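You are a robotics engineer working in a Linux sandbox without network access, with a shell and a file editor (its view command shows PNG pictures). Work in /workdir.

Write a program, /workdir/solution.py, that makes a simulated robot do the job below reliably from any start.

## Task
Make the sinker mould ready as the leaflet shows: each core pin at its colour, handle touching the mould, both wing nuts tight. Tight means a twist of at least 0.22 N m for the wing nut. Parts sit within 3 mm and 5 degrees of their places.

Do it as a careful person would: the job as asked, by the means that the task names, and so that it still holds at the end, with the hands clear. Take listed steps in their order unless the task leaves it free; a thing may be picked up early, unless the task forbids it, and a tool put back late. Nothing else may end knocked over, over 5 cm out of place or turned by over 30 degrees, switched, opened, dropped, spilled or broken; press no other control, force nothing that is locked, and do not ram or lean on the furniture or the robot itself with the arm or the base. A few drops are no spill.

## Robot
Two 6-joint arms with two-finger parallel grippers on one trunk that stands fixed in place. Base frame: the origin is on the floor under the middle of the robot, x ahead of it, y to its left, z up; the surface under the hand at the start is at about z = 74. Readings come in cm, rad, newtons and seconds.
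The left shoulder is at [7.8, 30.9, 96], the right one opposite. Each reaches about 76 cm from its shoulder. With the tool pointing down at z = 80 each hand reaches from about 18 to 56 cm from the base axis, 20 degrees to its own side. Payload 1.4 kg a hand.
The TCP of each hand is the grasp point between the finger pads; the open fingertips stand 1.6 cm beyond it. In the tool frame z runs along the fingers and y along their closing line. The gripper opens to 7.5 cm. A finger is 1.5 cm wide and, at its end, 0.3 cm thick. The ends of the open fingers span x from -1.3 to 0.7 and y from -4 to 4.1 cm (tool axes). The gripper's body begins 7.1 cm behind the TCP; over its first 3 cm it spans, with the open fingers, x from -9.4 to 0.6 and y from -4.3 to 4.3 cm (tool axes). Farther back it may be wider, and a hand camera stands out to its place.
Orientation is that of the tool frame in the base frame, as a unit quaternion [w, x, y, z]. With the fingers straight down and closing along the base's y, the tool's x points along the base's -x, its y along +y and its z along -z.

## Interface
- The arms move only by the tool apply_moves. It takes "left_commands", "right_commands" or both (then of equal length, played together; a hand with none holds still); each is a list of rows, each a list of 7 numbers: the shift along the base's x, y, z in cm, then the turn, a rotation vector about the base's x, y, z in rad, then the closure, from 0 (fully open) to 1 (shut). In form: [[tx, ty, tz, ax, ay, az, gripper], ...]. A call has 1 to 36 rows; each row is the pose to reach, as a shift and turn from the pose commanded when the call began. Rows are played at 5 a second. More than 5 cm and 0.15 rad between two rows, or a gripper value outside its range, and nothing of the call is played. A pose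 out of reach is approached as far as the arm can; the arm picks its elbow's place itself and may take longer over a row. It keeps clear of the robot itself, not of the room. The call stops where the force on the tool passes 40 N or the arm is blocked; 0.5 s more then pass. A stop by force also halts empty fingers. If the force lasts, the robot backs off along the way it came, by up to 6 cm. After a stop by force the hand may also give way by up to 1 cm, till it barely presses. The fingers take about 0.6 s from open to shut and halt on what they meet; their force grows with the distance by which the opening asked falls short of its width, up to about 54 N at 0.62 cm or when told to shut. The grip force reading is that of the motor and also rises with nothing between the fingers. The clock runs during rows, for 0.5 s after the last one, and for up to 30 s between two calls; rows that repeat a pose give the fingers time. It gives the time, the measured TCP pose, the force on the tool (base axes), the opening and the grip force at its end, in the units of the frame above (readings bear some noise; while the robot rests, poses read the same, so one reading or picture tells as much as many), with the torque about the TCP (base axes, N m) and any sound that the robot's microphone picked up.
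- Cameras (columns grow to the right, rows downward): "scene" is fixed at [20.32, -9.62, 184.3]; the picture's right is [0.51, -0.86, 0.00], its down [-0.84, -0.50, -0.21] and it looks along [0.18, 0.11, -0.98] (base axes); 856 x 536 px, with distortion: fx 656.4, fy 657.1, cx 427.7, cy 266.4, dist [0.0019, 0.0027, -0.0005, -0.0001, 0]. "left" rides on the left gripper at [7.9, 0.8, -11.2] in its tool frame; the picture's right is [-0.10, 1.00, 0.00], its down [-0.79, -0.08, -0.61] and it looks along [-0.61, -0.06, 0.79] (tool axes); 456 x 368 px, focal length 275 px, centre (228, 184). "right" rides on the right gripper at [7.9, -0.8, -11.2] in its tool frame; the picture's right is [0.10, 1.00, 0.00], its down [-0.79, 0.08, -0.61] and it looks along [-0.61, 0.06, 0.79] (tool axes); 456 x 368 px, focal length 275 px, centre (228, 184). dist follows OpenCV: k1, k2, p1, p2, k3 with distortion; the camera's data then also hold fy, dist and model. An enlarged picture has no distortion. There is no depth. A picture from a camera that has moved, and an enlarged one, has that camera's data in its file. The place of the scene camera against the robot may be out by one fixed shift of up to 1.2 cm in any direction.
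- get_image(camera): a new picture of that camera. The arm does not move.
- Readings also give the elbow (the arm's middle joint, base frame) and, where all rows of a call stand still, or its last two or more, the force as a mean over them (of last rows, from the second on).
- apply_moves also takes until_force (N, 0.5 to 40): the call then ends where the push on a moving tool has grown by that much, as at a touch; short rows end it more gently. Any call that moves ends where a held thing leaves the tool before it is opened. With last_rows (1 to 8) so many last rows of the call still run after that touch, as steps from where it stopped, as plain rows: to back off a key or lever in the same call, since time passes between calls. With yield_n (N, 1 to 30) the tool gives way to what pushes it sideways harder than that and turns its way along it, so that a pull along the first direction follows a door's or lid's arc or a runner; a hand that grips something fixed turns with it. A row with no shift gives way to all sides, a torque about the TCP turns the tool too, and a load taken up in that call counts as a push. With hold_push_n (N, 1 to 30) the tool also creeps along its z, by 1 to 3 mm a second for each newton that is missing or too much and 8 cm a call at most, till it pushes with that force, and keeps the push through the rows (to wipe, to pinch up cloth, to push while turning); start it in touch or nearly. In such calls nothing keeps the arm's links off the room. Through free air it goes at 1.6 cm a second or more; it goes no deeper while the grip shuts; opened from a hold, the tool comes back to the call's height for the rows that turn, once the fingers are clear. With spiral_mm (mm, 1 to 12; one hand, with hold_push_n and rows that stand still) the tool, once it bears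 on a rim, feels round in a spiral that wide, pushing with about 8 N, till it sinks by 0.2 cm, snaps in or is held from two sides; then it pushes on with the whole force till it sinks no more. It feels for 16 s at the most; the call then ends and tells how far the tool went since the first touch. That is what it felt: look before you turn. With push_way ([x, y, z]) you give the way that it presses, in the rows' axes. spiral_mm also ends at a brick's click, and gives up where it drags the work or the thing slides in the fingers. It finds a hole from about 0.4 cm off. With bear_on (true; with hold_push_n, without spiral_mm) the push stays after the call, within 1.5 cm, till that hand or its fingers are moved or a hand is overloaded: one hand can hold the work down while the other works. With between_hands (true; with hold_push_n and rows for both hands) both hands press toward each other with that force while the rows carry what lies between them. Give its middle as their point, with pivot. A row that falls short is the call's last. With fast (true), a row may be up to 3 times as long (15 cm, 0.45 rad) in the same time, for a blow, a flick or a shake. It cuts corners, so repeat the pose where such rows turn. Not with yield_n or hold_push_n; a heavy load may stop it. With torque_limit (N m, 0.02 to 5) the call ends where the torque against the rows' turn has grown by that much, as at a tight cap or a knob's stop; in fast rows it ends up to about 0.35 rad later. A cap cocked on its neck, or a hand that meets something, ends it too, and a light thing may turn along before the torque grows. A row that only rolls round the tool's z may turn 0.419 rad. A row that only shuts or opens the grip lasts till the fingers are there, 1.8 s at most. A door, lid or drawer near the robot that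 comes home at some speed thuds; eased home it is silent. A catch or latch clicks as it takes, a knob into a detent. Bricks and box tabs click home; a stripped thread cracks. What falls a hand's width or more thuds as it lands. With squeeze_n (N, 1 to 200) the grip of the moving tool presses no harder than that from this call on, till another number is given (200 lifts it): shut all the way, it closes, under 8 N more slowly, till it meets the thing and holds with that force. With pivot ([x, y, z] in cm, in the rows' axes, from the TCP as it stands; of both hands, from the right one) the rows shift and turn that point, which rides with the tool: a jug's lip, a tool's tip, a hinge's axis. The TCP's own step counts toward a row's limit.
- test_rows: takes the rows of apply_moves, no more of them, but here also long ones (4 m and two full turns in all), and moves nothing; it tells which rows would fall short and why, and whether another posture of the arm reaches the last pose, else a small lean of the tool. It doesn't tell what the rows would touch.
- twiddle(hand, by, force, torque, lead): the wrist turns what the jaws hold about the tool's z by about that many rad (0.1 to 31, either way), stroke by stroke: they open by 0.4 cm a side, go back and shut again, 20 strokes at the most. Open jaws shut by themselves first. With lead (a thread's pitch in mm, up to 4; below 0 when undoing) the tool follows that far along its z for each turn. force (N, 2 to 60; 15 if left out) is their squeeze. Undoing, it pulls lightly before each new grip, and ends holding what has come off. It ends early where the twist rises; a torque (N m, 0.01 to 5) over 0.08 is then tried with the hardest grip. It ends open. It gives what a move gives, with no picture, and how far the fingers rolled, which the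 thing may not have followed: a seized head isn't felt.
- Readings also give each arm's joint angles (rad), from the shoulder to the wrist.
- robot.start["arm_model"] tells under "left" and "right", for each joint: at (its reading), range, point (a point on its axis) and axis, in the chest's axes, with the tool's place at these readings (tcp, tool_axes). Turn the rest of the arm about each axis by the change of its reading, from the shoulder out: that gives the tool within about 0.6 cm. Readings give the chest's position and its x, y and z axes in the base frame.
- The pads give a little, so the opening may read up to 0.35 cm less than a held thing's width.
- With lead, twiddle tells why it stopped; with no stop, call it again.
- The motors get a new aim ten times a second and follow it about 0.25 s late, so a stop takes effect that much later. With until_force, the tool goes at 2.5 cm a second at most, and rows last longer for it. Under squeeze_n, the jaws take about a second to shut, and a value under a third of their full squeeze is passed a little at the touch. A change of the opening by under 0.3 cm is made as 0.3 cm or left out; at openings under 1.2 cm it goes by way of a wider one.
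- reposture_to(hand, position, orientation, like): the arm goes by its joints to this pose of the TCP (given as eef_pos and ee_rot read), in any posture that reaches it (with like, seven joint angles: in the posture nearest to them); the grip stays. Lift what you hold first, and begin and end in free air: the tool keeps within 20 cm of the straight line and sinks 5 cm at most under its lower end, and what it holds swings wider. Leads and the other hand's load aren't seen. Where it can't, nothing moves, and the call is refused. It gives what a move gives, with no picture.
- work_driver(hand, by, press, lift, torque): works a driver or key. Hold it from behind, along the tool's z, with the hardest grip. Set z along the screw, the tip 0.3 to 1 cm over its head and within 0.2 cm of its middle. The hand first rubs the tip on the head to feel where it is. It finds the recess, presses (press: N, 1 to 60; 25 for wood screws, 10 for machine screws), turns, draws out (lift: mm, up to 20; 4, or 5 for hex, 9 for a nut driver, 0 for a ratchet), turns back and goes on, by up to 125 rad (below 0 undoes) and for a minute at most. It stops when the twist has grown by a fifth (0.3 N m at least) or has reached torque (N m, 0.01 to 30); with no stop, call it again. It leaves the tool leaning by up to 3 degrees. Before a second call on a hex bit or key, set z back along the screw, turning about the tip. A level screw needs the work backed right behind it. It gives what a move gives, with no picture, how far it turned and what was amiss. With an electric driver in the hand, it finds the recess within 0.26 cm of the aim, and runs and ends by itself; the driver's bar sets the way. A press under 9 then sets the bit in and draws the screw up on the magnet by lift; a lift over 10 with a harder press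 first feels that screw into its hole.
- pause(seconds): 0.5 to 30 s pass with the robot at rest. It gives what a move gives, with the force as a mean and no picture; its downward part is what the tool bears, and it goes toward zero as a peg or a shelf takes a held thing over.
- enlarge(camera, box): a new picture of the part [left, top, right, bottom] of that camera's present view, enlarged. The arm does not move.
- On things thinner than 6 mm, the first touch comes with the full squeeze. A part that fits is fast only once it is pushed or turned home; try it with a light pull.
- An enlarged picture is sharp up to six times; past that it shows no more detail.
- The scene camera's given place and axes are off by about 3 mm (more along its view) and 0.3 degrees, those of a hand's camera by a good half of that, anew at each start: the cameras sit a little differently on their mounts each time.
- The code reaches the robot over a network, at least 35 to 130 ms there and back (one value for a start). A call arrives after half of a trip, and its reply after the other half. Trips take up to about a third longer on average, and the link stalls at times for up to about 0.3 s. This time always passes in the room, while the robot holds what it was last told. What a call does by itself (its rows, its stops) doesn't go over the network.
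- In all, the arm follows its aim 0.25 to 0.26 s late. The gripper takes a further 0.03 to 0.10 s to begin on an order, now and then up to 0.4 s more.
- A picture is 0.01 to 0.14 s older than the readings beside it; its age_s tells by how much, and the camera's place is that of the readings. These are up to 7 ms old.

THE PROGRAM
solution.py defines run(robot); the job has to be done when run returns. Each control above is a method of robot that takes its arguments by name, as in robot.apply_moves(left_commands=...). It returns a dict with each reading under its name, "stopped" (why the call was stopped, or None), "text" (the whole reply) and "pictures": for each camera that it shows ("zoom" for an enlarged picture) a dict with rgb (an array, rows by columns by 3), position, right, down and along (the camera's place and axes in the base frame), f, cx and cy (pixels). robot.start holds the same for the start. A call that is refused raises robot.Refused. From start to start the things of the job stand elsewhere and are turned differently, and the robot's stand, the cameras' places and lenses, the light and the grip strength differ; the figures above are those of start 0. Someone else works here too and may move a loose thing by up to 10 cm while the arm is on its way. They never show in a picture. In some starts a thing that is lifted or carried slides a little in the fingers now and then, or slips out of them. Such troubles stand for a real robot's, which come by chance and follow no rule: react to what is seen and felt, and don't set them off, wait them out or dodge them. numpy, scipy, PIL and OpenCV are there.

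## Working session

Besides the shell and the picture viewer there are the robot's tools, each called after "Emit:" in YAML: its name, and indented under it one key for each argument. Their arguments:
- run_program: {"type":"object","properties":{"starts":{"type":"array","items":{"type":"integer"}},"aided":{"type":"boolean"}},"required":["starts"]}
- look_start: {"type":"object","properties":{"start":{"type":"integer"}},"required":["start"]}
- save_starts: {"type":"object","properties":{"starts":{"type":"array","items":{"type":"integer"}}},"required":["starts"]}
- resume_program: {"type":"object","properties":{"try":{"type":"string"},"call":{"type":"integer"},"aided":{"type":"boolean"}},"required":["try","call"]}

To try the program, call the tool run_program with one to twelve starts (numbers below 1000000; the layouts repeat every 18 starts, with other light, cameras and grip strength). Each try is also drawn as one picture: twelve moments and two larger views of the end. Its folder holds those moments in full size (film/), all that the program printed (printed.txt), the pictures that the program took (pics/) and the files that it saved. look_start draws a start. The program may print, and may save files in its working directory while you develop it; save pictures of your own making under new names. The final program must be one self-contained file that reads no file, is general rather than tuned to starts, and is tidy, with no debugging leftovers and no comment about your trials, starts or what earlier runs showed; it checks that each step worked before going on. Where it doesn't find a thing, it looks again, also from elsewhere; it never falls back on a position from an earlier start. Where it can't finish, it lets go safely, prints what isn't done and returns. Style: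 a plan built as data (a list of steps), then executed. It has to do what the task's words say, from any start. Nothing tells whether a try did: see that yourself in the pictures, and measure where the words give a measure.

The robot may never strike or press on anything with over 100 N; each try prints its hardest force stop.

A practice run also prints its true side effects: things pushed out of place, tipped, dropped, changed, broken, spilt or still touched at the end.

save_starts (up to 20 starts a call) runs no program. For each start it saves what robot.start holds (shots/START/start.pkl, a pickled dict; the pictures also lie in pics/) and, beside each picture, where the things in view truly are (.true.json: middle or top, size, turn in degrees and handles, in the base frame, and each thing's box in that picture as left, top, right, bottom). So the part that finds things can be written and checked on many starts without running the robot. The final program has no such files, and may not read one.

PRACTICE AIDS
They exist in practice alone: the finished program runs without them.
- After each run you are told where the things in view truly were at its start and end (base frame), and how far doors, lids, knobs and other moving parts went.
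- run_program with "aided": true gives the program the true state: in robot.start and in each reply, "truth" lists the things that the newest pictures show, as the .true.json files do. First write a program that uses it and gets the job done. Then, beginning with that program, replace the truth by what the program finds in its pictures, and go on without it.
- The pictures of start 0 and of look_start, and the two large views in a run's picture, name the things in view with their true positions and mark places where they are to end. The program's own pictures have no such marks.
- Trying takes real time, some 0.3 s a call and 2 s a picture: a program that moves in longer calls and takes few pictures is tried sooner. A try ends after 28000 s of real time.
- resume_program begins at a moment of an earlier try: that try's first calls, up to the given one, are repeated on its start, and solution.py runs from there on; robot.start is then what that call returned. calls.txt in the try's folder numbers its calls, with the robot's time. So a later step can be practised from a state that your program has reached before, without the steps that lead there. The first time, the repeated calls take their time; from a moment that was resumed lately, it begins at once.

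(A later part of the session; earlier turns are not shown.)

```bash
cd /workdir/dev; cat p00_head.py p10_geom.py p20_arm.py p30_vision.py p40_shapes.py
```

```text
"""Makes the sinker mould ready as its leaflet shows: dowels, core pins, top, washers, wing nuts.

The hand cameras fit models of the things to their edges. The same fits correct the arms' joint readings, and
friction in the joints is met with short pulses. Lengths are in cm, angles in rad unless marked."""

import copy
import functools
import itertools
import math
from collections import namedtuple

import cv2
import numpy as np
from scipy.spatial import ConvexHull
from scipy.spatial.transform import Rotation

import math

import cv2
import numpy as np

# ---------------------------------------------------------------- geometry

EX, EY, EZ = np.eye(3)
rad, deg = math.radians, math.degrees


def vec(*a):
    return np.array(a, float)


def norm(v):
    return float(np.linalg.norm(v))


def unit(v):
    v = np.asarray(v, float)
    return v / np.maximum(np.linalg.norm(v, axis=-1, keepdims=True), 1e-12)


def rot(v):
    """Rotation matrix of a rotation vector."""
    return cv2.Rodrigues(np.asarray(v, float))[0]


def rotvec(R):
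    """Rotation vector of a rotation matrix."""
    w = vec(R[2, 1] - R[1, 2], R[0, 2] - R[2, 0], R[1, 0] - R[0, 1]) / 2
    s, c = norm(w), (np.trace(R[:3, :3]) - 1) / 2
    if c < -0.9:
        return cv2.Rodrigues(np.ascontiguousarray(R[:3, :3]))[0].ravel()
    return w * (math.atan2(s, c) / s if s > 1e-12 else 1.0)


def frame(p=(0, 0, 0), R=None):
    T = np.eye(4)
    T[:3, 3] = p
    if R is not None:
        T[:3, :3] = R[:3, :3]
    return T


def inv(T):
    return frame(-T[:3, :3].T @ T[:3, 3], T[:3, :3].T)


def apply(T, P):
    return np.asarray(P, float) @ T[:3, :3].T + T[:3, 3]


def flat(x, y, z, yaw):
    return frame((x, y, z), rot(EZ * yaw))


def yaw_of(T):
    return math.atan2(T[1, 0], T[0, 0])


def tilt_of(T):
    return math.acos(np.clip(T[2, 2], -1, 1))


def wrap(a, period=2 * math.pi):
    return (a + period / 2) % period - period / 2


def nudge(T, d):
    """T shifted by d[:3] and turned by d[3:] about its own origin, both in the outer frame's axes."""
    return frame(T[:3, 3] + d[:3], rot(d[3:]) @ T[:3, :3])


def gap(A, B):
    """The nudge that takes B to A."""
    return np.r_[A[:3, 3] - B[:3, 3], rotvec(A[:3, :3] @ B[:3, :3].T)]


def turn_between(a, b):
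    """Smallest rotation that takes direction a to direction b."""
    w = np.cross(a, b)
    return rot(unit(w) * math.atan2(norm(w), float(np.dot(a, b))))
# ---------------------------------------------------------------- arm kinematics

DOWN = np.diag([-1.0, 1.0, -1.0])
SIDE = {'left': 1, 'right': -1}
UPPER, FORE, WRIST, TOOL = 26.4, vec(24.5, 0, 6), 7.4, vec(4.4, 0, 16.63)


def shoulder(hand):
    return vec(6, 30 * SIDE[hand], 96)


def forward(hand, q):
    """Tool frame and the six joint axes (point, direction) for joint angles q."""
    p, R, axes = shoulder(hand), np.eye(3), []
    links = ((vec(0, 0, 0), EZ), (vec(2, 0, 0), EY), (UPPER * EZ, EY), (FORE, EY), (-WRIST * EZ, EX), (vec(0, 0, 0), -EZ))
    for angle, (link, axis) in zip(q, links):
        p = p + R @ link
        axes.append((p, R @ axis))
        R = R @ rot(axis * angle)
    R = R @ DOWN
    return frame(p + R @ TOOL, R), axes


def inverse(hand, T):
    """Joint angles for a tool frame, and the stretch of the arm in cm (51.6 when straight)."""
    W = T[:3, 3] - T[:3, :3] @ TOOL - shoulder(hand)
    swing = math.atan2(W[1], W[0])
    Q = rot(-EZ * swing) @ T[:3, :3]
    pitch, side = math.atan2(Q[0, 2], -Q[2, 2]), math.asin(np.clip(Q[1, 2], -1, 1))
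    r, h = math.hypot(W[0], W[1]) - 2 - WRIST * math.sin(pitch), W[2] + WRIST * math.cos(pitch)
    span, fore = math.hypot(r, h), norm(FORE)
    up = math.atan2(h, r) + math.acos(np.clip((UPPER ** 2 + span ** 2 - fore ** 2) / (2 * UPPER * span), -1, 1))
    rise = math.atan2(h - UPPER * math.sin(up), r - UPPER * math.cos(up)) - math.atan2(FORE[2], FORE[0])
    Q = (rot(-EY * pitch) @ rot(EX * side) @ DOWN).T @ Q
    q2 = math.pi / 2 - up
    return vec(swing, q2, -rise - q2, rise - pitch, side, math.atan2(Q[1, 0], Q[0, 0])), span


def jacobian(hand, q):
    T, axes = forward(hand, q)
    return np.array([np.r_[np.cross(a, T[:3, 3] - p), a] for p, a in axes]).T


def gravity(hand, q, payload):
    """Rough torques of the arm's weight on the joints, in N m."""
    T, axes = forward(hand, q)
    p = [point for point, _ in axes]
    masses = (((p[1] + p[2]) / 2, 1.2, 1), ((p[2] + p[3]) / 2, 1.0, 2), ((p[3] + p[4]) / 2, 0.45, 3), (p[4], 0.35, 4),
              (apply(T, (-4.4, 0, -10)), 0.75, 5), (T[:3, 3], payload, 5))
    moments = [sum(m * (at - point) for at, m, link in masses if link >= j) for j, point in enumerate(p)]
    return np.array([0.0981 * (m[0] * a[1] - m[1] * a[0]) for m, (_, a) in zip(moments, axes)])


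def posed(hand, x, y, z, heading=0.0, lean=0.0, roll=0.0):
    """A tool frame from a place (y counts to the hand's own side) and three angles in degrees."""
    s = SIDE[hand]
    return frame((x, s * y, z), rot(EZ * rad(s * heading)) @ rot(-EY * rad(lean)) @ rot(EZ * rad(s * roll)) @ DOWN)
# ---------------------------------------------------------------- model-based vision

# What an edge looks like from outside to inside, over the channels red, green, blue, yellowness, colourfulness.
ANY, BRIGHT, DARK = np.zeros(5), vec(0.6, 0.6, 0.6, 0, 0), vec(-0.6, -0.6, -0.6, 0, 0)
BRASS, GREY, COLOUR = vec(0, 0, 0, 1, 0), vec(0, 0, 0.5, -1, -0.5), vec(0, 0, 0, 0, 1)


class Solid:
    """A convex piece. With a look, its outline counts as an edge of the shape."""

    def __init__(self, points, look=None):
        self.points, self.look = np.asarray(points, float), look
        self.planes = np.unique(np.round(ConvexHull(self.points).equations, 4), axis=0)
        self.middle = (self.points.max(0) + self.points.min(0)) / 2
        self.radius = np.linalg.norm(self.points - self.middle, axis=1).max()

    def blocks(self, eye, ray, far, grow):
        """Which of the rays from the eye enter the piece before they are `far` long."""
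        to = self.middle - eye
        hit = to @ to - (ray @ to) ** 2 < (self.radius + abs(grow)) ** 2
        if hit.any():
            rate = ray[hit] @ self.planes[:, :3].T
            t = (grow - self.planes[:, 3] - self.planes[:, :3] @ eye) / np.where(abs(rate) < 1e-9, 1e-9, rate)
            enter, leave = np.where(rate < 0, t, -1e9).max(1), np.where(rate >= 0, t, 1e9).min(1)
            hit[hit] = (enter < leave) & (enter < far[hit]) & (leave > 0)
        return hit

    def distance(self, P):
        """A lower bound of the points' distances from the piece, below 0 inside it."""
        return (P @ self.planes[:, :3].T + self.planes[:, 3]).max(-1)


def box(x, y, z, look=None):
    return Solid([(a, b, c) for a in x for b in y for c in z], look)


def turned(profile, at=(0, 0, 0), axis=EZ, look=None, n=32):
    """A body of revolution from (height, radius) pairs."""
    R = turn_between(EZ, axis)
    angles = np.arange(n) * 2 * math.pi / n
    return Solid([at + R @ vec(r * math.cos(a), r * math.sin(a), h) for h, r in profile for a in angles], look)


def line(a, b, faces, inward=(0, 0, 0), look=ANY, weight=1.0, step=0.3):
    """Edge samples as rows: point, tangent, the normals of two faces, the inward side, look, weight."""
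    a, b = np.array(a, float), np.array(b, float)
    n = max(2, round(norm(b - a) / step))
    return [np.r_[a + (b - a) * (i + 0.5) / n, unit(b - a), faces[0], faces[-1], inward, look, weight] for i in range(n)]


def ring(middle, r, look=ANY, weight=1.0, n=20, normal=EZ, long=None):
    rows = []
    for a in (np.arange(n) + 0.5) * 2 * math.pi / n:
        c, s = math.cos(a), math.sin(a)
        if long is None or abs(c) > 0.5:
            out, along = vec(r * c, (long or r) * s, 0), vec(-r * s, (long or r) * c, 0)
            rows.append(np.r_[middle + out, unit(along), normal, normal, -out, look, weight])
    return rows


class Shape:
    """A rigid thing: convex pieces, and edges marked on them."""

    def __init__(self, solids, marks=()):
        self.solids, self.marks = solids, np.array(marks).reshape(-1, 21)
        self.points = np.vstack([s.points for s in solids])
        self.radius = np.linalg.norm(self.points, axis=1).max()

    def blocks(self, T, eye, P, grow):
        ray = (P - eye) @ T[:3, :3]
        far, eye = np.linalg.norm(ray, axis=1), apply(inv(T), eye)
        return np.any([s.blocks(eye, ray / far[:, None], far - 0.05, grow) for s in self.solids], axis=0)

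    def distances(self, T, P, limit=2.0):
        """The points' distances from the shape, up to a limit."""
        P, result = apply(inv(T), P), np.full(len(P), limit)
        for s in self.solids:
            near = ((P - s.middle) ** 2).sum(1) < (s.radius + limit) ** 2
            if near.any():
                result[near] = np.minimum(result[near], s.distance(P[near]))
        return result


class View:
    """A picture, with the camera's frame in whatever frame the fit is made."""

    def __init__(self, picture, camera):
        self.rgb, self.f, self.centre = picture['rgb'], picture['f'], vec(picture['cx'], picture['cy'])
        self.camera = camera
        self.size = vec(*self.rgb.shape[1::-1])
        c = cv2.GaussianBlur(self.rgb.astype(np.float32), (0, 0), 0.8)
        r, g, b = cv2.split(c)
        wood = float(np.clip(np.median((g[::8, ::8] + 1) / (b[::8, ::8] + 1)), 1.3, 2.0))
        self.channels = [r, g, b, 1.5 * (g - wood * b), np.maximum(np.maximum(r, g), b) - np.minimum(np.minimum(r, g), b)]

    def moved(self, camera):
        other = copy.copy(self)
        other.camera = camera
        return other

    def project(self, P):
        X = apply(inv(self.camera), P)
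        return self.centre + self.f * X[..., :2] / np.maximum(X[..., 2:], 0.1)

    def ray(self, pixel):
        pixel = np.asarray(pixel, float)
        return np.concatenate([(pixel - self.centre) / self.f, np.ones(pixel.shape[:-1] + (1,))], -1) @ self.camera[:3, :3].T

    def on_level(self, pixel, z):
        ray, eye = self.ray(pixel), self.camera[:3, 3]
        return eye + ray * (z - eye[2]) / np.minimum(ray[..., 2:], -1e-3)

    def inside(self, pixel, margin=3):
        return ((pixel > margin) & (pixel < self.size - margin)).all(-1)

    def feature(self, look):
        return sum(float(w) * c for w, c in zip(look, self.channels))

    def sample(self, pixel):
        """The channels at an array (a, b, 2) of picture points."""
        at = (pixel - 0.5).astype(np.float32)
        return np.stack([cv2.remap(c, at, None, cv2.INTER_LINEAR, borderMode=cv2.BORDER_REPLICATE) for c in self.channels], -1)


def outline(view, solid, T, spacing=4.0):
    """Points on a convex piece's outline, with the picture's inward normals there."""
    u = view.project(apply(T, solid.points))
    hull = cv2.convexHull(u.astype(np.float32), returnPoints=False).ravel()
    hull = np.r_[hull, hull[0]]
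    side = np.diff(u[hull], axis=0)
    run = np.r_[0, np.cumsum(np.linalg.norm(side, axis=1) + 1e-9)]
    count = int(np.clip(run[-1] / spacing, 12, 140))
    s = (np.arange(count) + 0.5) * run[-1] / count
    i = np.searchsorted(run, s) - 1
    t = ((s - run[i]) / (run[i + 1] - run[i]))[:, None]
    return solid.points[hull[i]] * (1 - t) + solid.points[hull[i + 1]] * t, unit(side[i])[:, ::-1] * (-1, 1)


def edges(view, shape, T, others=()):
    """The shape's edge points that show: in its own frame, with picture normals, looks and weights."""
    eye = view.camera[:3, 3]
    own_eye = apply(inv(T), eye)
    found = [np.zeros((0, 11))]
    if len(shape.marks):
        M = shape.marks
        back = unit(own_eye - M[:, :3])
        M = M[np.maximum((back * M[:, 6:9]).sum(1), (back * M[:, 9:12]).sum(1)) > 0.12]
        M = M[~shape.blocks(T, eye, apply(T, M[:, :3]), -0.06)]
        u, along, inward = (view.project(apply(T, M[:, :3] + 0.01 * d)) for d in (0, M[:, 3:6], M[:, 12:15]))
        n = unit(along - u)[:, ::-1] * (1, -1)
        found.append(np.c_[M[:, :3], n * np.where((n * (inward - u)).sum(1) < 0, -1, 1)[:, None], M[:, 15:]])
    for solid in shape.solids:
        if solid.look is not None:
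            P, n = outline(view, solid, T)
            free = np.ones(len(P), bool)
            for other in shape.solids:
                if other is not solid:
                    far = np.linalg.norm(P - own_eye, axis=1) + (1e3 if other.look is solid.look else 0.05)
                    free &= ~other.blocks(own_eye, unit(P - own_eye), far, 0.02)
            found.append(np.c_[P, n, np.tile(solid.look, (len(P), 1)), np.ones(len(P))][free])
    E = np.vstack(found)
    E = E[view.inside(view.project(apply(T, E[:, :3])))]
    for other, frame_of_other in others:
        E = E[~other.blocks(frame_of_other, eye, apply(T, E[:, :3]), 0.07)]
    return E


def contrast(slope, look):
    """How strongly the slopes (point, step, channel) show edges of the points' looks."""
    signed = np.maximum((slope * look[:, None]).sum(-1), 0)
    return np.where(look.any(1)[:, None], signed, np.linalg.norm(slope[..., :3], axis=-1))


def seek(view, u, n, look, reach):
    """For each edge point, the offset along its normal to the best edge within reach, and that edge's strength."""
    step = max(0.5, reach / 12)
    k = np.arange(-reach - 2 * step, reach + 2.01 * step, step)
    along = n[:, ::-1] * (1, -1)
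    profile = sum(view.sample(u[:, None] + k[None, :, None] * n[:, None] + j * along[:, None]) for j in (-1.5, 0, 1.5)) / 3
    m = contrast(profile[:, 2:] - profile[:, :-2], look) / math.sqrt(2 * step)
    k = k[2:-2]
    a, b, c = m[:, :-2], m[:, 1:-1], m[:, 2:]
    score = (b > a) * (b >= c) * b * np.exp(-0.5 * (k / (0.7 * reach)) ** 2)
    best = np.arange(len(u)), score.argmax(1)
    a, b, c = a[best], b[best], c[best]
    return k[best[1]] + step * np.clip(0.5 * (a - c) / np.minimum(a - 2 * b + c, -1e-6), -0.5, 0.5), b * (score[best] > 0)


def motion(view, T, E):
    """How far each edge point moves along its normal, in pixels, for a nudge of T."""
    P = apply(T, E[:, :3])
    X = apply(inv(view.camera), P)
    g = np.c_[E[:, 3:5], -(E[:, 3:5] * X[:, :2]).sum(1) / X[:, 2]] * (view.f / X[:, 2:]) @ view.camera[:3, :3].T
    return np.c_[g, np.cross(P - T[:3, 3], g)]


Fit = namedtuple('Fit', 'T quality count information pull')


def fit(views, shape, T, spread, others=(), reaches=(8, 5, 3, 2, 2), start=None, bloom=0.01):
    """Fits the shape's pose to the views. spread is the covariance of the nudge from T that is thought likely,
    and bloom the pixels by which the shape may look too large or too small all round.

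    quality is the share of the edge points that found an edge where they belong; information and pull are the
    normal equations of the pictures alone, for a nudge of the fitted pose."""
    prior, expected = np.linalg.inv(spread), T
    T = T if start is None else start
    for reach in reaches:
        seen = []
        for view in views:
            E = edges(view, shape, T, others)
            if len(E):
                u = view.project(apply(T, E[:, :3]))
                offset, strength = seek(view, u, E[:, 3:5], E[:, 5:10], reach)
                seen.append((view, E, u + offset[:, None] * E[:, 3:5], strength))
        if not seen:
            return Fit(expected, 0.0, 0, np.zeros((6, 6)), np.zeros(6))
        strength = np.concatenate([s[3] for s in seen])
        weight = np.concatenate([s[1][:, 10] for s in seen])
        outward = np.concatenate([((m - view.project(T[:3, 3])) * E[:, 3:5]).sum(1) for view, E, m, _ in seen])
        outward = outward / max(abs(outward).max(), 1)
        for _ in range(4):
            r = np.concatenate([((m - view.project(apply(T, E[:, :3]))) * E[:, 3:5]).sum(1) for view, E, m, _ in seen])
            J = np.vstack([motion(view, T, E) for view, E, _, _ in seen])
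            w = weight * np.minimum(strength / 12, 1) / (1 + (r / (0.35 * reach)) ** 2) ** 2 * min(1, 150 / len(r))
            K = np.c_[J, bloom * np.ones(len(r)), 10 * bloom * outward, r]
            N = K.T @ (K * w[:, None])
            N = N - N[:, 6:8] @ np.linalg.solve(N[6:8, 6:8] + np.eye(2), N[6:8])
            H, g = N[:6, :6], N[:6, 8]
            step = np.linalg.solve(H + prior, g + prior @ gap(expected, T))
            T, g = nudge(T, step), g - H @ step
    good = (abs(r) < 0.5 * reaches[-1]) & (strength > 4)
    return Fit(T, float(weight @ good / weight.sum()), int(good.sum()), H, g)


def spread_of(shift, turn, R=np.eye(3)):
    """Covariance of a nudge from its standard deviations (cm, degrees) along the axes R."""
    S = np.zeros((6, 6))
    S[:3, :3] = R[:3, :3] @ np.diag(np.ones(3) * np.square(shift)) @ R[:3, :3].T
    S[3:, 3:] = R[:3, :3] @ np.diag(np.ones(3) * np.square(np.radians(turn))) @ R[:3, :3].T
    return S


def slide(view, shape, T, reach, others=(), step=1.0):
    """The pose, shifted across the view by up to reach pixels, at which the shape's edges match best, and a score."""
    E = edges(view, shape, T, others)
    if len(E) < 8:
        return T, 0.0
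    E = E[np.linspace(0, len(E) - 1, min(len(E), 120)).astype(int)]
    u = view.project(apply(T, E[:, :3]))
    k = np.arange(-reach, reach + 0.01, step)
    grid = np.stack(np.meshgrid(k, k), -1).reshape(-1, 2)
    at, across = u[:, None] + grid, E[:, None, 3:5] * max(1.0, 0.75 * step)
    score = E[:, 10] @ np.minimum(contrast(view.sample(at + across) - view.sample(at - across), E[:, 5:10]), 30) / E[:, 10].sum()
    best = (score * (1 - 0.1 * (grid ** 2).sum(1) / reach ** 2)).argmax()
    depth = apply(inv(view.camera), apply(T, E[:, :3]))[:, 2].mean()
    return nudge(T, np.r_[view.camera[:3, :2] @ grid[best] * depth / view.f, 0, 0, 0]), float(score[best])
# ---------------------------------------------------------------- the things (cm)
# Boards and mould: x along the length to the robot's right, y away from the robot, z up.

TABLE, BOARD, BLOCK = 74.0, 1.2, 3.0
GROOVES = (np.arange(6) - 2.5) * 3.0
HOLES = {side: vec(-9.8 * s, 1.6, 0) for side, s in SIDE.items()}
STUDS = {side: vec(-11.4 * s, -0.6, 0) for side, s in SIDE.items()}
STUD_TOP, TOP_THICK, WASHER_THICK = 3.3, 1.4, 0.4
SHAFTS = {'red': 0.115, 'yellow': 0.16, 'blue': 0.21}
ORANGE = vec(0.7, -0.2, -0.7, 0, 0)


def label_place(i):
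    return vec(GROOVES[i], -6.8, -2.18)


def make_mould():
    """The origin is the middle of the block's upper face."""
    solids = [box((-12.8, 12.8), (-2.8, 2.8), (-2.2, 0)), box((-14, 14), (-7.8, 3.4), (-BLOCK, -2.2)),
              box((-8.97, 8.97), (-5.19, -4.21), (-2.2, -0.83))]
    marks = line((-13.7, -7.75, -2.33), (13.7, -7.75, -2.33), [EZ], weight=0.3)
    marks += line((-12.7, -2.8, -2.18), (12.7, -2.8, -2.18), [-EY], weight=0.3)
    for y in (-5.19, -4.21):
        marks += line((-8.9, y, -0.83), (8.9, y, -0.83), [EZ], weight=0.3, step=0.45)
    for side, s in (('left', -1), ('right', 1)):
        solids.append(turned([(0, 0.4), (STUD_TOP - 0.2, 0.4), (STUD_TOP, 0.29)], STUDS[side], n=16))
        marks += line((12.8 * s, -2.8, 0), (12.8 * s, 2.8, 0), [EZ, s * EX], -s * EX, BRIGHT, step=0.2)
        marks += line((12.8 * s, -2.8, -0.1), (12.8 * s, -2.8, -2.1), [-EY, s * EX])
        marks += line((14 * s, -7.4, -2.33), (14 * s, 2.9, -2.33), [EZ], weight=0.3)
        marks += ring(HOLES[side], 0.516, DARK, n=24) + ring(STUDS[side] + STUD_TOP * EZ, 0.29, weight=0.5, n=16)
        for a, b in zip([-12.8, *(GROOVES + 0.5)], [*(GROOVES - 0.5), 12.8]):
            marks += line((a, 2.8 * s, 0), (b, 2.8 * s, 0), [EZ, s * EY], -s * EY, BRIGHT, step=0.25)
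        for i in range(6):
            at = label_place(i)
            marks += line(at + (1.28 * s, -0.5, 0), at + (1.28 * s, 0.5, 0), [EZ], -s * EX, COLOUR, step=0.2)
            marks += line(at + (-1, 0.745 * s, 0), at + (1, 0.745 * s, 0), [EZ], -s * EY, COLOUR, step=0.25)
    return Shape(solids, marks)


def make_top():
    """The origin is the middle of the lower face."""
    h, marks = TOP_THICK, line((-12.8, -2.8, 0), (12.8, -2.8, 0), [-EY], weight=0.5)
    for side, s in (('left', -1), ('right', 1)):
        marks += line((12.8 * s, -2.8, h), (12.8 * s, 2.8, h), [EZ, s * EX], step=0.2)
        marks += line((12.8 * s, -2.8, 0), (12.8 * s, 2.8, 0), [s * EX], weight=0.5)
        marks += line((-12.8, 2.8 * s, h), (12.8, 2.8 * s, h), [EZ, s * EY])
        marks += line((12.8 * s, -2.8, 0.1), (12.8 * s, -2.8, h - 0.1), [-EY, s * EX], step=0.2)
        marks += ring(HOLES[side] + h * EZ, 0.537) + ring(STUDS[side] + h * EZ, 0.467)
        marks += line((9 * s, -2.8, 0.68), (9 * s, -2.8, 1.1), [-EY], -s * EX, ORANGE, step=0.1)
        marks += line((-8.8, -2.8, 0.89 + 0.31 * s), (8.8, -2.8, 0.89 + 0.31 * s), [-EY], -s * EZ, ORANGE)
    for x in GROOVES:
        marks += ring(vec(x, 0, h), 0.67, weight=0.5)
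    return Shape([box((-12.8, 12.8), (-2.8, 2.8), (0, h))], marks)


def make_board(x, y, free):
    """A board whose edges show up to y = free."""
    marks = []
    for s in (-1, 1):
        marks += line((x * s, -y, 1.12), (x * s, free, 1.12), [EZ], -s * EX, BRIGHT, step=0.3)
        if s * y <= free:
            marks += line((-x, y * s, 1.12), (x, y * s, 1.12), [EZ], -s * EY, BRIGHT, step=0.4)
    return [box((-x, x), (-y, y), (0, BOARD))], marks


SLOTS = [frame(((i - 2.5) * 3.6, -2.9, 2.85), turn_between(EZ, EY)) for i in range(6)]
HOLDERS = [vec(x, 7.2, BOARD) for x in (-4, 4)]
WASHER_PEGS = [vec(x, -4.5, 2.1) for x in (-10, -5)]
TOP_REST = frame((0, 4.5, 2.2))


def make_pin_board():
    solids, marks = make_board(12, 9.5, 9.5)
    for y0, y1, z, slot in ((0.9, 1.5, 3.0, 0.3), (-5.72, -5.12, 2.5, 0.85)):
        for i in range(7):
            a, b = max(-10.8, (i - 3.5) * 3.6 + slot), min(10.8, (i - 2.5) * 3.6 - slot)
            solids.append(box((a, b), (y0, y1), (BOARD, z)))
            marks += line((a, y0, z), (b, y0, z), [EZ], weight=0.5) + line((a, y1, z), (b, y1, z), [EZ], weight=0.5)
    for at in HOLDERS:
        solids.append(turned([(0, 1.1), (0.78, 1.1)], at, n=16))
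        marks += ring(at + 0.78 * EZ, 1.09, weight=0.5) + ring(at + 0.78 * EZ, 0.555)
    return Shape(solids, marks)


def make_clamp_board():
    solids, marks = make_board(13.5, 8.5, 3)
    solids += [turned([(BOARD, 0.35), (top, 0.35)], vec(x, -4.5, 0), n=8) for x, top in ((-10, 2.4), (-5, 2.4), (2, 1.95), (9.5, 1.95))]
    solids += [box((x - 0.5, x + 0.5), (1.0, 8.0), (BOARD, 2.2)) for x in (-6, 6)]
    return Shape(solids, marks)


def make_pin(r):
    """The origin is the handle's shoulder, and z runs along the shaft."""
    return Shape([turned([(-3.1, 0.47), (-2.8, 0.72), (-0.2, 0.72), (0, 0.52)], look=COLOUR, n=24),
                  turned([(0, r), (6.0, r), (6.3, 0.7 * r)], look=GREY, n=12)])


def make_nut():
    """The origin is the middle of the lower face, and x runs along the wings."""
    wing = [(0.7, 0.25), (1.14, 0.25), (1.96, 1.04), (2.06, 1.27), (1.95, 1.72), (1.76, 1.9), (1.53, 1.88), (0.7, 1.1)]
    hub = turned([(0, 0.8), (0.04, 0.83), (1.04, 0.83), (1.08, 0.8)], look=BRASS)
    wings = [Solid([(s * x, y, z) for x, z in wing for y in (-0.16, 0.16)], BRASS) for s in (-1, 1)]
    return Shape([hub] + wings, ring(1.08 * EZ, 0.43, n=24) + ring(0 * EZ, 0.46, n=24, normal=-EZ))


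FINGER = np.array([(1.6, -0.62, 0.275), (-1.14, -2.65, 0.75), (-5.5, -4.7, 2.5), (-7.1, -5.6, 2.6)])  # z, back edge, thickness
FINGER_FRONT = 0.61


@functools.lru_cache(64)
def make_gripper(width):
    """Fingers and body in the tool frame."""
    solids = [box((-9.4, 0.6), (-6.5, 6.5), (-13, -6.4))]
    for s in (-1, 1):
        cuts = [[(x, s * (width / 2 + y), z) for x in (back, FINGER_FRONT) for y in (0, thick)] for z, back, thick in FINGER]
        solids += [Solid(cuts[0] + cuts[1], DARK), Solid(cuts[1] + cuts[2], DARK), Solid(cuts[2] + cuts[3])]
    return Shape(solids)


@functools.lru_cache(64)
def gripper_skin(width):
    """Points all over the hand, its camera and wrist, each with the extra room that it wants."""
    points = []
    for z in np.r_[np.arange(1.6, -1.2, -0.25), np.arange(-1.5, -7, -0.6)]:
        back, thick = (np.interp(-z, -FINGER[:, 0], FINGER[:, i]) for i in (1, 2))
        for x in np.linspace(back, FINGER_FRONT, int((FINGER_FRONT - back) / (0.25 if z > -1.2 else 0.6)) + 2):
            points += [(x, s * (width / 2 + y), z, 0) for s in (-1, 1) for y in (0, thick)]
    for xs, ys, zs in (((-9.4, 0.6), (-5.5, 5.5), (-10, -7.1)), ((6.6, 9.2), (-2, 2), (-12.7, -9.9)), ((-9, 0), (-4, 4), (-26, -14))):
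        points += [(x, y, z, 0.5) for x in np.linspace(*xs, 6) for y in np.linspace(*ys, 6) for z in zs]
    return np.array(points)


MOULD, TOP, PIN_BOARD, CLAMP_BOARD, NUT = make_mould(), make_top(), make_pin_board(), make_clamp_board(), make_nut()
PINS = {colour: make_pin(r) for colour, r in SHAFTS.items()}
DOWEL = Shape([turned([(-1.4, 0.41), (-1.17, 0.5), (1.17, 0.5), (1.4, 0.41)], look=BRASS)],
              ring(1.4 * EZ, 0.41, weight=0.7) + ring(-1.4 * EZ, 0.41, weight=0.7, normal=-EZ))
WASHER = Shape([turned([(-0.2, 1.1), (0.2, 1.1)], look=ANY)], ring(0.2 * EZ, 0.44) + ring(-0.2 * EZ, 0.44, normal=-EZ))
```

```bash
cd /workdir/dev; cat p50_cell.py p60_find.py
```

```text
# ---------------------------------------------------------------- arms and their calibration

LOWEST = np.radians([-100, -60, -70, -130, -80, -114])
HIGHEST = np.radians([100, 100, 80, -8, 80, 114])
STIFFNESS = vec(80, 80, 80, 10, 10, 10)
FRICTION = np.radians([0.9, 1.75, 1.0, 0.72, 0.85, 0.68])
PULSE_GAIN = vec(1.0, 0.9, 0.65, 0.62, 0.65, 0.61)
PULSE_SCATTER = np.radians([0.08, 0.15, 0.2, 0.12, 0.07, 0.08])
BACKLASH = np.radians([0.15, 0.04, 0, 0.08, 0.15, 0.18])
SAG = np.radians([0, 0.07, 0.2, 0.4, 0, 0])
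WANDER = rad(0.06)
JAWS = 7.5


class Trouble(Exception):
    """A step did not come off."""


class Belief:
    """A Kalman filter over the errors of both arms and the places of the fixtures."""

    def __init__(self):
        self.x, self.P = np.zeros(0), np.zeros((0, 0))

    def add(self, values, sigma):
        n = len(self.x)
        self.x, self.P = np.r_[self.x, values], np.pad(self.P, (0, len(values)))
        self.P[n:, n:] = np.diag(np.square(sigma))
        return slice(n, len(self.x))

    def fade(self, part, keep, sigma):
        self.x[part] *= keep
        self.P[part] *= keep
        self.P[:, part] *= keep
        self.loosen(part, sigma * math.sqrt(1 - keep ** 2))

    def loosen(self, part, sigma):
        self.P[part, part] += np.eye(part.stop - part.start) * np.square(sigma)

    def update(self, model, fitted):
        """model() gives where a thing should appear and how that moves with the state; fitted is where it did."""
        soften = np.linalg.inv(np.eye(6) + fitted.information @ spread_of(0.012, 0.04))
        H, pull, before = soften @ fitted.information, soften @ fitted.pull, self.x.copy()
        for _ in range(3):
            T, A = model()
            gain = self.P @ A.T @ np.linalg.inv(np.eye(6) + H @ A @ self.P @ A.T)
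            self.x = before + gain @ (H @ (gap(fitted.T, T) + A @ (self.x - before)) + pull)
        P = self.P - gain @ H @ A @ self.P
        self.P = (P + P.T) / 2


def carried(offset):
    """Takes the nudge of a frame to that of a frame fixed to it at this offset."""
    A = np.eye(6)
    A[:3, 3:] = np.cross(np.eye(3), offset).T
    return A


def turned_by(R):
    return np.kron(np.eye(2), R[:3, :3])


class Arm:
    def __init__(self, robot, belief, hand):
        self.robot, self.belief, self.hand = robot, belief, hand
        self.offset = belief.add(np.zeros(6), np.full(6, rad(2.2)))
        self.sag = belief.add(SAG, 0.4 * SAG + 1e-6)
        self.local = belief.add(np.zeros(6), np.full(6, WANDER))
        self.mount = belief.add(np.zeros(6), [0.18] * 3 + [rad(0.3)] * 3)
        self.closure, self.payload, self.slack = 0.0, 0.0, np.zeros(6)
        self.threshold, self.drag = np.array([FRICTION, FRICTION]), 0.7 * np.array([FRICTION, FRICTION])
        self.q = self.aim = None
        self.read(robot.start)
        picture = robot.start['pictures'][hand]
        U, _, V = np.linalg.svd(np.array([picture['right'], picture['down'], picture['along']]).T)
        self.lens = inv(forward(hand, self.q)[0]) @ frame(picture['position'], U @ V)

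    # What the readings say.

    def read(self, reply):
        hand, s = self.hand, SIDE[self.hand]
        j, (w, x, y, z) = reply[hand + '_joint angles'], reply[hand + '_ee_rot']
        q = vec(-s * j[0], j[1], j[3] - math.pi / 2, j[4] - math.pi / 2, s * (j[5] - math.pi / 2), -s * j[6])
        T = frame(reply[hand + '_eef_pos'], Rotation.from_quat([x, y, z, w]).as_matrix())
        J, weight = jacobian(hand, q), 1 / np.repeat([0.005, 0.0008], 3) ** 2
        q = q + np.linalg.solve(J.T @ (J * weight[:, None]) + np.eye(6) / 0.0004 ** 2, J.T @ (weight * gap(T, forward(hand, q)[0])))
        if self.q is not None:
            step = q - self.q
            self.slack = np.clip(self.slack - step, -BACKLASH, BACKLASH)
            self.belief.fade(self.local, math.exp(-math.sqrt(norm(step) / 0.2)), WANDER)
            self.belief.loosen(self.offset, rad(0.02) * math.sqrt(norm(step)))
        self.q, self.width, self.load = q, reply[hand + '_gripper_width'], gravity(hand, q, self.payload)
        self.force, self.torque, self.reply = vec(*reply[hand + '_force']), vec(*reply[hand + '_wrist_torque']), reply
        return reply

    def error(self, load=None):
        x = self.belief.x
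        return x[self.offset] + x[self.sag] * (self.load if load is None else load) + x[self.local]

    def tool(self):
        """Where the tool truly is."""
        return forward(self.hand, self.q + self.error() + self.slack)[0]

    def joints_for(self, T):
        """The joint readings at which the tool truly is at T."""
        q = inverse(self.hand, T)[0]
        return q - self.error(gravity(self.hand, q, self.payload))

    def eye(self):
        """The camera in the tool frame."""
        return nudge(self.lens, self.belief.x[self.mount])

    def camera(self):
        return self.tool() @ self.eye()

    def camera_slope(self):
        """The camera's frame, and its nudge for a change of the belief."""
        tool, A = self.tool(), np.zeros((6, len(self.belief.x)))
        camera = tool @ self.eye()
        J = carried(camera[:3, 3] - tool[:3, 3]) @ jacobian(self.hand, self.q + self.error())
        A[:, self.offset], A[:, self.sag], A[:, self.local], A[:, self.mount] = J, J * self.load, J, turned_by(tool)
        return camera, A

    # Pictures.

    def picture(self):
        self.wide = View(self.robot.get_image(camera=self.hand)['pictures'][self.hand], self.camera())
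        return self.wide

    def zoom(self, at, size):
        """An enlarged picture that spans size cm round a point."""
        view = self.wide.moved(self.camera())
        half = view.size * np.clip(size * view.f / norm(at - view.camera[:3, 3]) / view.size[1], 1 / 6, 0.8) / 2
        middle = np.clip(view.project(at), half, view.size - half)
        reply = self.robot.enlarge(camera=self.hand, box=[int(round(v)) for v in (*(middle - half), *(middle + half))])
        return View(reply['pictures']['zoom'], self.camera())

    def gripper(self):
        return make_gripper(round(self.width, 2)), self.tool()

    def check_mount(self, view):
        """Corrects the camera's place on the hand from where the fingers show."""
        shape, eye = self.gripper()[0], self.eye()
        view = view.moved(eye)

        def model():
            A = np.zeros((6, len(self.belief.x)))
            A[:, self.mount] = -carried(-eye[:3, 3])
            return eye @ inv(self.eye()), A

        A = model()[1]
        fitted = fit([view], shape, np.eye(4), A @ self.belief.P @ A.T + spread_of(0.02, 0.05), start=slide(view, shape, np.eye(4), 8)[0])
        if fitted.quality > 0.6:
            self.belief.update(model, fitted._replace(information=fitted.information / 4, pull=fitted.pull / 4))

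    # Motion.

    def offset_for(self, force, torque=(0, 0, 0), q=None):
        """How far the joints are aimed past their places for the tool to exert a force (N) and a torque (N m)."""
        return jacobian(self.hand, self.q if q is None else q).T @ np.r_[np.asarray(force) / 100, torque] / STIFFNESS

    def holding(self, q):
        """The aim that leaves the joints at rest at q."""
        return q + self.offset_for(EZ * 9.81 * self.payload, q=q) if self.payload else q

    def resync(self):
        """Sets the robot's commanded pose, which can't be read, to a known one. The hand must be in free air."""
        self.aim = np.clip(self.holding(self.q), LOWEST, HIGHEST)
        T = forward(self.hand, self.aim)[0]
        x, y, z, w = Rotation.from_matrix(T[:3, :3]).as_quat()
        self.read(self.robot.reposture_to(hand=self.hand, position=T[:3, 3].tolist(), orientation=[w, x, y, z]))

    def aim_here(self):
        """Takes the strain off the joints."""
        self.play([self.holding(self.q)])

    def play(self, aims, closures=None, **options):
        """Plays joint aims as rows. After a stop the commanded pose is taken to be where the arm is."""
        closures = [self.closure] * len(aims) if closures is None else closures
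        for first in range(0, len(aims), 36):
            origin, rows = forward(self.hand, self.aim)[0], []
            for aim, closure in zip(aims[first:first + 36], closures[first:first + 36]):
                rows.append([*gap(forward(self.hand, aim)[0], origin).tolist(), float(closure)])
                self.aim, self.closure = aim, closure
            reply = self.read(self.robot.apply_moves(**{self.hand + '_commands': rows}, fast='hold_push_n' not in options, **options))
            if reply['stopped']:
                self.aim = self.q
                return False
        return True

    def follow(self, path, free=True, **options):
        """Goes through joint angles, leading each joint by its friction, which it learns while it is free."""
        aims, last = [], self.q
        for q in path:
            pace = np.clip((q - last) / rad(0.25), -1, 1)
            way = (pace > 0).astype(int)
            aims.append(self.holding(q) + pace * self.drag[way, range(6)])
            last = q
        arrived = self.play(aims + [aims[-1]] * 2 + [self.holding(last)])
        if arrived and free:
            self.drag[way, range(6)] += 0.3 * pace * np.clip(last - self.q, -rad(0.6), rad(0.6))
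            self.drag = np.clip(self.drag, 0, 1.5 * FRICTION)
        return arrived

    def line_to(self, T, pace=1.2, free=True):
        """A straight move of the tool."""
        start = self.tool()
        way = gap(T, start)
        n = int(max(norm(way[:3]) / pace, norm(way[3:]) / (0.05 * pace))) + 1
        return self.follow([self.joints_for(nudge(start, way * (i + 1) / n)) for i in range(n)], free)

    def swing_to(self, *frames):
        """A move by the joints through these tool frames."""
        path = [self.q]
        for T in frames:
            a, b = path[-1], self.joints_for(T)
            way = gap(forward(self.hand, b)[0], forward(self.hand, a)[0])
            n = int(max(norm(way[:3]) / 3.5, norm(way[3:]) / 0.13, abs(b - a).max() / 0.13)) + 1
            path += [a + (b - a) * (i + 1) / n for i in range(n)]
        return self.follow(path[1:-1] + [0.3 * path[-2] + 0.7 * path[-1], path[-1]])

    def pulse(self, step):
        """Makes the joints slip by small steps, and learns how much of a push that takes."""
        before, moving, way = self.q, abs(step) > 1e-6, (step > 0).astype(int)
        push = np.sign(step) * (self.threshold[way, range(6)] + np.minimum(abs(step) / PULSE_GAIN, abs(step) + rad(0.8)))
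        self.play([self.holding(before) + push * moving] * 2 + [self.holding(before + step)])
        short = np.clip((step - (self.q - before)) * np.sign(step), -rad(0.4), rad(0.4))
        self.threshold[way, range(6)] += 0.35 * short * moving
        self.threshold = np.clip(self.threshold, 0.45 * FRICTION, 1.6 * FRICTION)

    def descent(self, point):
        """The way a point of the tool goes when the shoulder alone lowers the arm."""
        tool, axes = forward(self.hand, self.q + self.error())
        return unit(np.cross(axes[1][1], apply(tool, point) - axes[1][0]))

    def settle(self, T, point=(0, 0, 0), across=0.1, along=0.2, turn=1.5, way=EZ, tries=8):
        """Pulses till a point of the tool is where T puts it, within tolerances across and along a way (cm) and in
        its turn (degrees). Tells how many pulses that took."""
        scale = np.diag(1 / np.r_[across, across, along, np.ones(3) * np.radians(turn)])
        scale[:3, :3] = scale[:3, :3] @ turn_between(way, EZ * np.sign(way[2]))
        for attempt in range(tries + 1):
            tool = self.tool()
            miss = scale @ np.r_[apply(T, point) - apply(tool, point), gap(T, tool)[3:]]
            if max(norm(miss[:2]), abs(miss[2:]).max()) < 1 or attempt == tries:
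                return attempt
            J = scale @ carried(tool[:3, :3] @ vec(*point)) @ jacobian(self.hand, self.q + self.error())
            size, options = (J ** 2).sum(0), []
            for use in itertools.product((0, 1), repeat=6):
                K = J * use
                step = np.linalg.solve(K.T @ K + np.diag(0.002 * size + 100), K.T @ miss)
                scatter = size @ (use * (PULSE_SCATTER + 0.1 * abs(step)) ** 2)
                options.append((norm(miss - K @ step) ** 2 + scatter + 1e3 * (not any(use)), step))
            step = min(options, key=lambda option: option[0])[1]
            self.pulse(step + (np.sign(step) * BACKLASH + self.slack) * (abs(step) > 1e-6))

    def feel(self, force, sweep=0.0):
        """Bears down lightly (N), while the wrist wiggles round by up to sweep degrees."""
        base, push = self.holding(self.q), self.offset_for(-EZ * force)
        aims = [base + push * t + vec(0, self.drag[1, 1], 0, 0, 0, 0) for t in (0.3, 0.6, 1, 1)]
        for k in range(24 if sweep else 0):
            way = vec(0, 0, 0, math.cos(k * math.pi / 3), math.sin(k * math.pi / 3), 0)
            aims.append(aims[3] + way * rad(sweep) * min(1, k / 12, (24 - k) / 6) + np.clip(3 * way, -1, 1) * self.drag.mean(0))
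        self.play(aims + [aims[3]] * 2)

    def grip(self, width, **options):
        self.closure = float(np.clip(1 - width / JAWS, 0, 1))
        return self.play([self.aim] * 3, **options)
# ---------------------------------------------------------------- finding things

TABLE_COLOUR, WOOD, STEEL, SLATE = (110, 75, 55), (195, 160, 105), (150, 150, 150), (55, 62, 68)


def patch(x, y, z, colour, step=1.6):
    xs, ys = (np.linspace(a, b, max(1, round((b - a) / step))) for a, b in (x, y))
    return [(a, b, z, *colour) for a in xs for b in ys]


def surround(x, y, z):
    """Table top round a rectangle."""
    return sum((patch(a, b, z, TABLE_COLOUR) for a, b in ((x, (y[0], y[0])), (x, (y[1], y[1])), ((x[0], x[0]), y), ((x[1], x[1]), y))), [])


def rim(x, y, z, colour):
    return [(*p[:3], *colour) for p in surround(x, y, z)]


SKETCHES = {
    'mould': patch((-11.5, 11.5), (-1.8, 1.8), 0, STEEL) + patch((-13, 13), (-5, -5), -2, SLATE) + surround((-15.5, 15.5), (-9.5, 6.5), -3)
    + patch((-13, -10), (-7, -6), -2.2, SLATE, 0.7) + patch((10, 13), (-7, -6), -2.2, SLATE, 0.7),
    'pin board': rim((-11, 11), (-8.5, 8.5), BOARD, WOOD) + patch((-9, 9), (4.5, 5), BOARD, WOOD) + surround((-13.3, 13.3), (-11, 11.5), 0),
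    'clamp board': patch((-12.5, 12.5), (-7.5, -1), BOARD, WOOD, 2.2) + patch((-11.8, 11.8), (2.7, 6.3), 3.6, STEEL)
    + surround((-15, 15), (-10, 12), 0)}


def tone(rgb):
    """Brightness and two hues, on scales that the light does not change."""
    r, g, b = np.moveaxis(np.log(np.asarray(rgb, np.float32) + 12), -1, 0)
    return np.stack([0.5 * g, b - r, g - r], -1)


def sketch_search(view, hidden, sketch, z, taken):
    """The likeliest place of a fixture on the table, by a sketch of its colours, and its score."""
    sketch, step = np.array(sketch, float), 0.8
    xs, ys = np.arange(14, 94, step), np.arange(-80, 80, step)
    want, layers, margin = tone(sketch[:, 3:]), {}, 24
    want -= want.mean(0)
    for level in np.unique(sketch[:, 2]):
        u = view.project(np.stack(np.broadcast_arrays(xs[:, None], ys, z + level), -1))
        shown = view.inside(u) * (cv2.remap(hidden, u.astype(np.float32), None, cv2.INTER_NEAREST) == 0)
        seen = tone(cv2.blur(view.sample(u)[..., :3], (2, 2))) * shown[..., None]
        layers[level] = np.dstack([seen, (seen ** 2).sum(-1), shown]).astype(np.float32)
    found, room = [], 1
    for T in taken:
        room = room * (np.hypot(xs[margin:-margin, None] - T[0, 3], ys[margin:-margin] - T[1, 3]) > 18)
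    for yaw in np.radians(np.arange(-130, -49, 4)):
        cells = np.round(apply(flat(0, 0, 0, yaw), sketch[:, :3])[:, :2] / step).astype(int) + margin
        total = both = 0
        for (i, j), level, colour in zip(cells, sketch[:, 2], want):
            part = layers[level][i:len(xs) - 2 * margin + i, j:len(ys) - 2 * margin + j]
            total, both = total + part, both + np.dstack([part[..., :3] @ colour, part[..., 4:] * colour])
        n = np.maximum(total[..., 4], 1)
        together = both[..., 0] - (total[..., :3] * both[..., 1:]).sum(-1) / n
        score = (2 * together - 0.6 * (total[..., 3] - (total[..., :3] ** 2).sum(-1) / n)) / (want ** 2).sum() * room
        i, j = np.unravel_index(score.argmax(), score.shape)
        found.append((float(score[i, j]), flat(xs[i + margin], ys[j + margin], z, yaw)))
    return max(found, key=lambda f: f[0])


def silhouette(view, shape, T, scale=1.0):
    """A mask of where the shape shows."""
    mask = np.zeros((view.size[::-1] * scale).astype(int), np.uint8)
    for solid in shape.solids:
        X = apply(inv(view.camera) @ T, solid.points)
        u = np.clip(view.centre + view.f * X[:, :2] / np.maximum(X[:, 2:], 0.3), -1e4, 1e4)
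        cv2.fillConvexPoly(mask, cv2.convexHull(np.int32((u * scale - 0.5) * 8)), 1, cv2.LINE_8, 3)
    return mask


class Fixture:
    """Something that stands flat on the table, and whose place is part of the belief."""

    def __init__(self, belief, name, shape, z):
        self.belief, self.name, self.shape, self.z, self.found = belief, name, shape, z, False
        self.place = belief.add(np.zeros(3), [20, 20, 0.5])

    @property
    def T(self):
        x, y, yaw = self.belief.x[self.place]
        return flat(x, y, self.z, yaw)

    def forget(self, T):
        """Starts afresh from a rough place."""
        self.belief.fade(self.place, 0, vec(10, 10, 0.3))
        self.belief.x[self.place] = T[0, 3], T[1, 3], yaw_of(T)

    def appearance(self, arm, assumed):
        """Where it should appear to the arm's camera, if that is drawn at an assumed frame; and its slope."""
        camera, A = arm.camera_slope()
        T, shift = self.T, assumed @ inv(camera)
        A = -carried(T[:3, 3] - camera[:3, 3]) @ A
        A[[0, 1, 5], range(self.place.start, self.place.stop)] = 1
        return shift @ T, turned_by(shift) @ A

    def doubt(self, arm, point):
        """How unsure the camera's pose against this fixture is, as the spread of a thing at a point."""
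        T, A = self.appearance(arm, arm.camera())
        A = carried(point - T[:3, 3]) @ A
        return A @ self.belief.P @ A.T + spread_of(0.04, 0.2)

    def measure(self, arm, views, others):
        """The best fit in pictures that the arm took from where it is."""
        camera = arm.camera()
        views = [view.moved(camera) for view in views]
        T, A = self.appearance(arm, camera)
        spread = A @ self.belief.P @ A.T + spread_of(0.03, 0.1)
        E = edges(views[0], self.shape, T, others)
        if len(E) < 40:
            return None
        J = motion(views[0], T, E)
        doubt = math.sqrt(((J @ spread) * J).sum(1).mean())
        fitted = fit(views, self.shape, T, spread, others, (4, 3, 2)) if doubt < 2 else None
        if fitted is None or fitted.quality < 0.7:
            reach = np.clip(3 * doubt, 8, 24)
            wider = spread + spread_of(0.1, 0.2)
            start = slide(views[0], self.shape, T, reach, others, max(1.0, reach / 12))[0]
            start = fit(views[:1], self.shape, T, wider, others, (8, 6, 4, 3), start).T
            second = fit(views, self.shape, T, wider, others, (4, 3, 2), start)
            fitted = second if fitted is None or second.quality > fitted.quality + 0.03 else fitted
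        return fitted

    def accept(self, arm, fitted):
        camera = arm.camera()
        self.belief.update(lambda: self.appearance(arm, camera), fitted)
        self.found = True


def spots(view, hidden, look):
    """Small patches of a look, as (strength, pixel)."""
    feature = np.clip(view.feature(look) + 60, 0, 255)
    feature = cv2.GaussianBlur(feature, (0, 0), 1.2) - np.maximum(cv2.medianBlur(feature.astype(np.uint8), 31), 60)
    peaks = np.argwhere((feature >= cv2.dilate(feature, np.ones((13, 13)))) & (feature > 24) & (hidden == 0))
    return [(float(feature[i, j]), vec(j + 0.5, i + 0.5)) for i, j in peaks]


def match(view, shape, look, poses, reach):
    """(score, pose) for each pose, shifted across the view by up to reach cm to where its silhouette suits best."""
    eye = view.camera[:3, 3]
    depth = float((poses[0][:3, 3] - eye) @ view.camera[:3, 2])
    scale = min(1.0, 9 * depth / view.f)
    pad = int(9 * reach)
    feature = cv2.resize(view.feature(look), tuple((view.size * scale).astype(int)), interpolation=cv2.INTER_AREA)
    low = float(np.median(feature))
    feature = np.pad(np.clip(feature - low, 0, 0.6 * (feature.max() - low)), pad)
    ranked = []
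    for T in poses:
        mask = silhouette(view, shape, T, scale)
        if mask.any():
            x, y, w, h = cv2.boundingRect(cv2.dilate(mask, np.ones((9, 9))))
            window = feature[y:y + h + 2 * pad, x:x + w + 2 * pad]
            covered = cv2.matchTemplate(window, mask[y:y + h, x:x + w].astype(np.float32), cv2.TM_CCORR)
            _, score, _, (i, j) = cv2.minMaxLoc(covered)
            shift = view.camera[:3, :2] @ vec(i - pad, j - pad) * depth / view.f / scale
            ranked.append((score / math.sqrt(mask.sum()), frame(T[:3, 3] + shift, T)))
    return sorted(ranked, key=lambda r: -r[0])


def paint_at(view, points):
    """The colour that most of these points have, or None."""
    pixels = view.project(points)
    r, g, b = view.sample(pixels[None])[0, :, :3].T + 8
    votes = {'blue': b > 1.35 * r, 'red': r > 2 * g, 'yellow': (g > 2.1 * b) & (r < 1.6 * g)}
    colour = max(votes, key=lambda name: votes[name].sum())
    return colour if (votes[colour] & view.inside(pixels)).mean() > 0.3 else None
```

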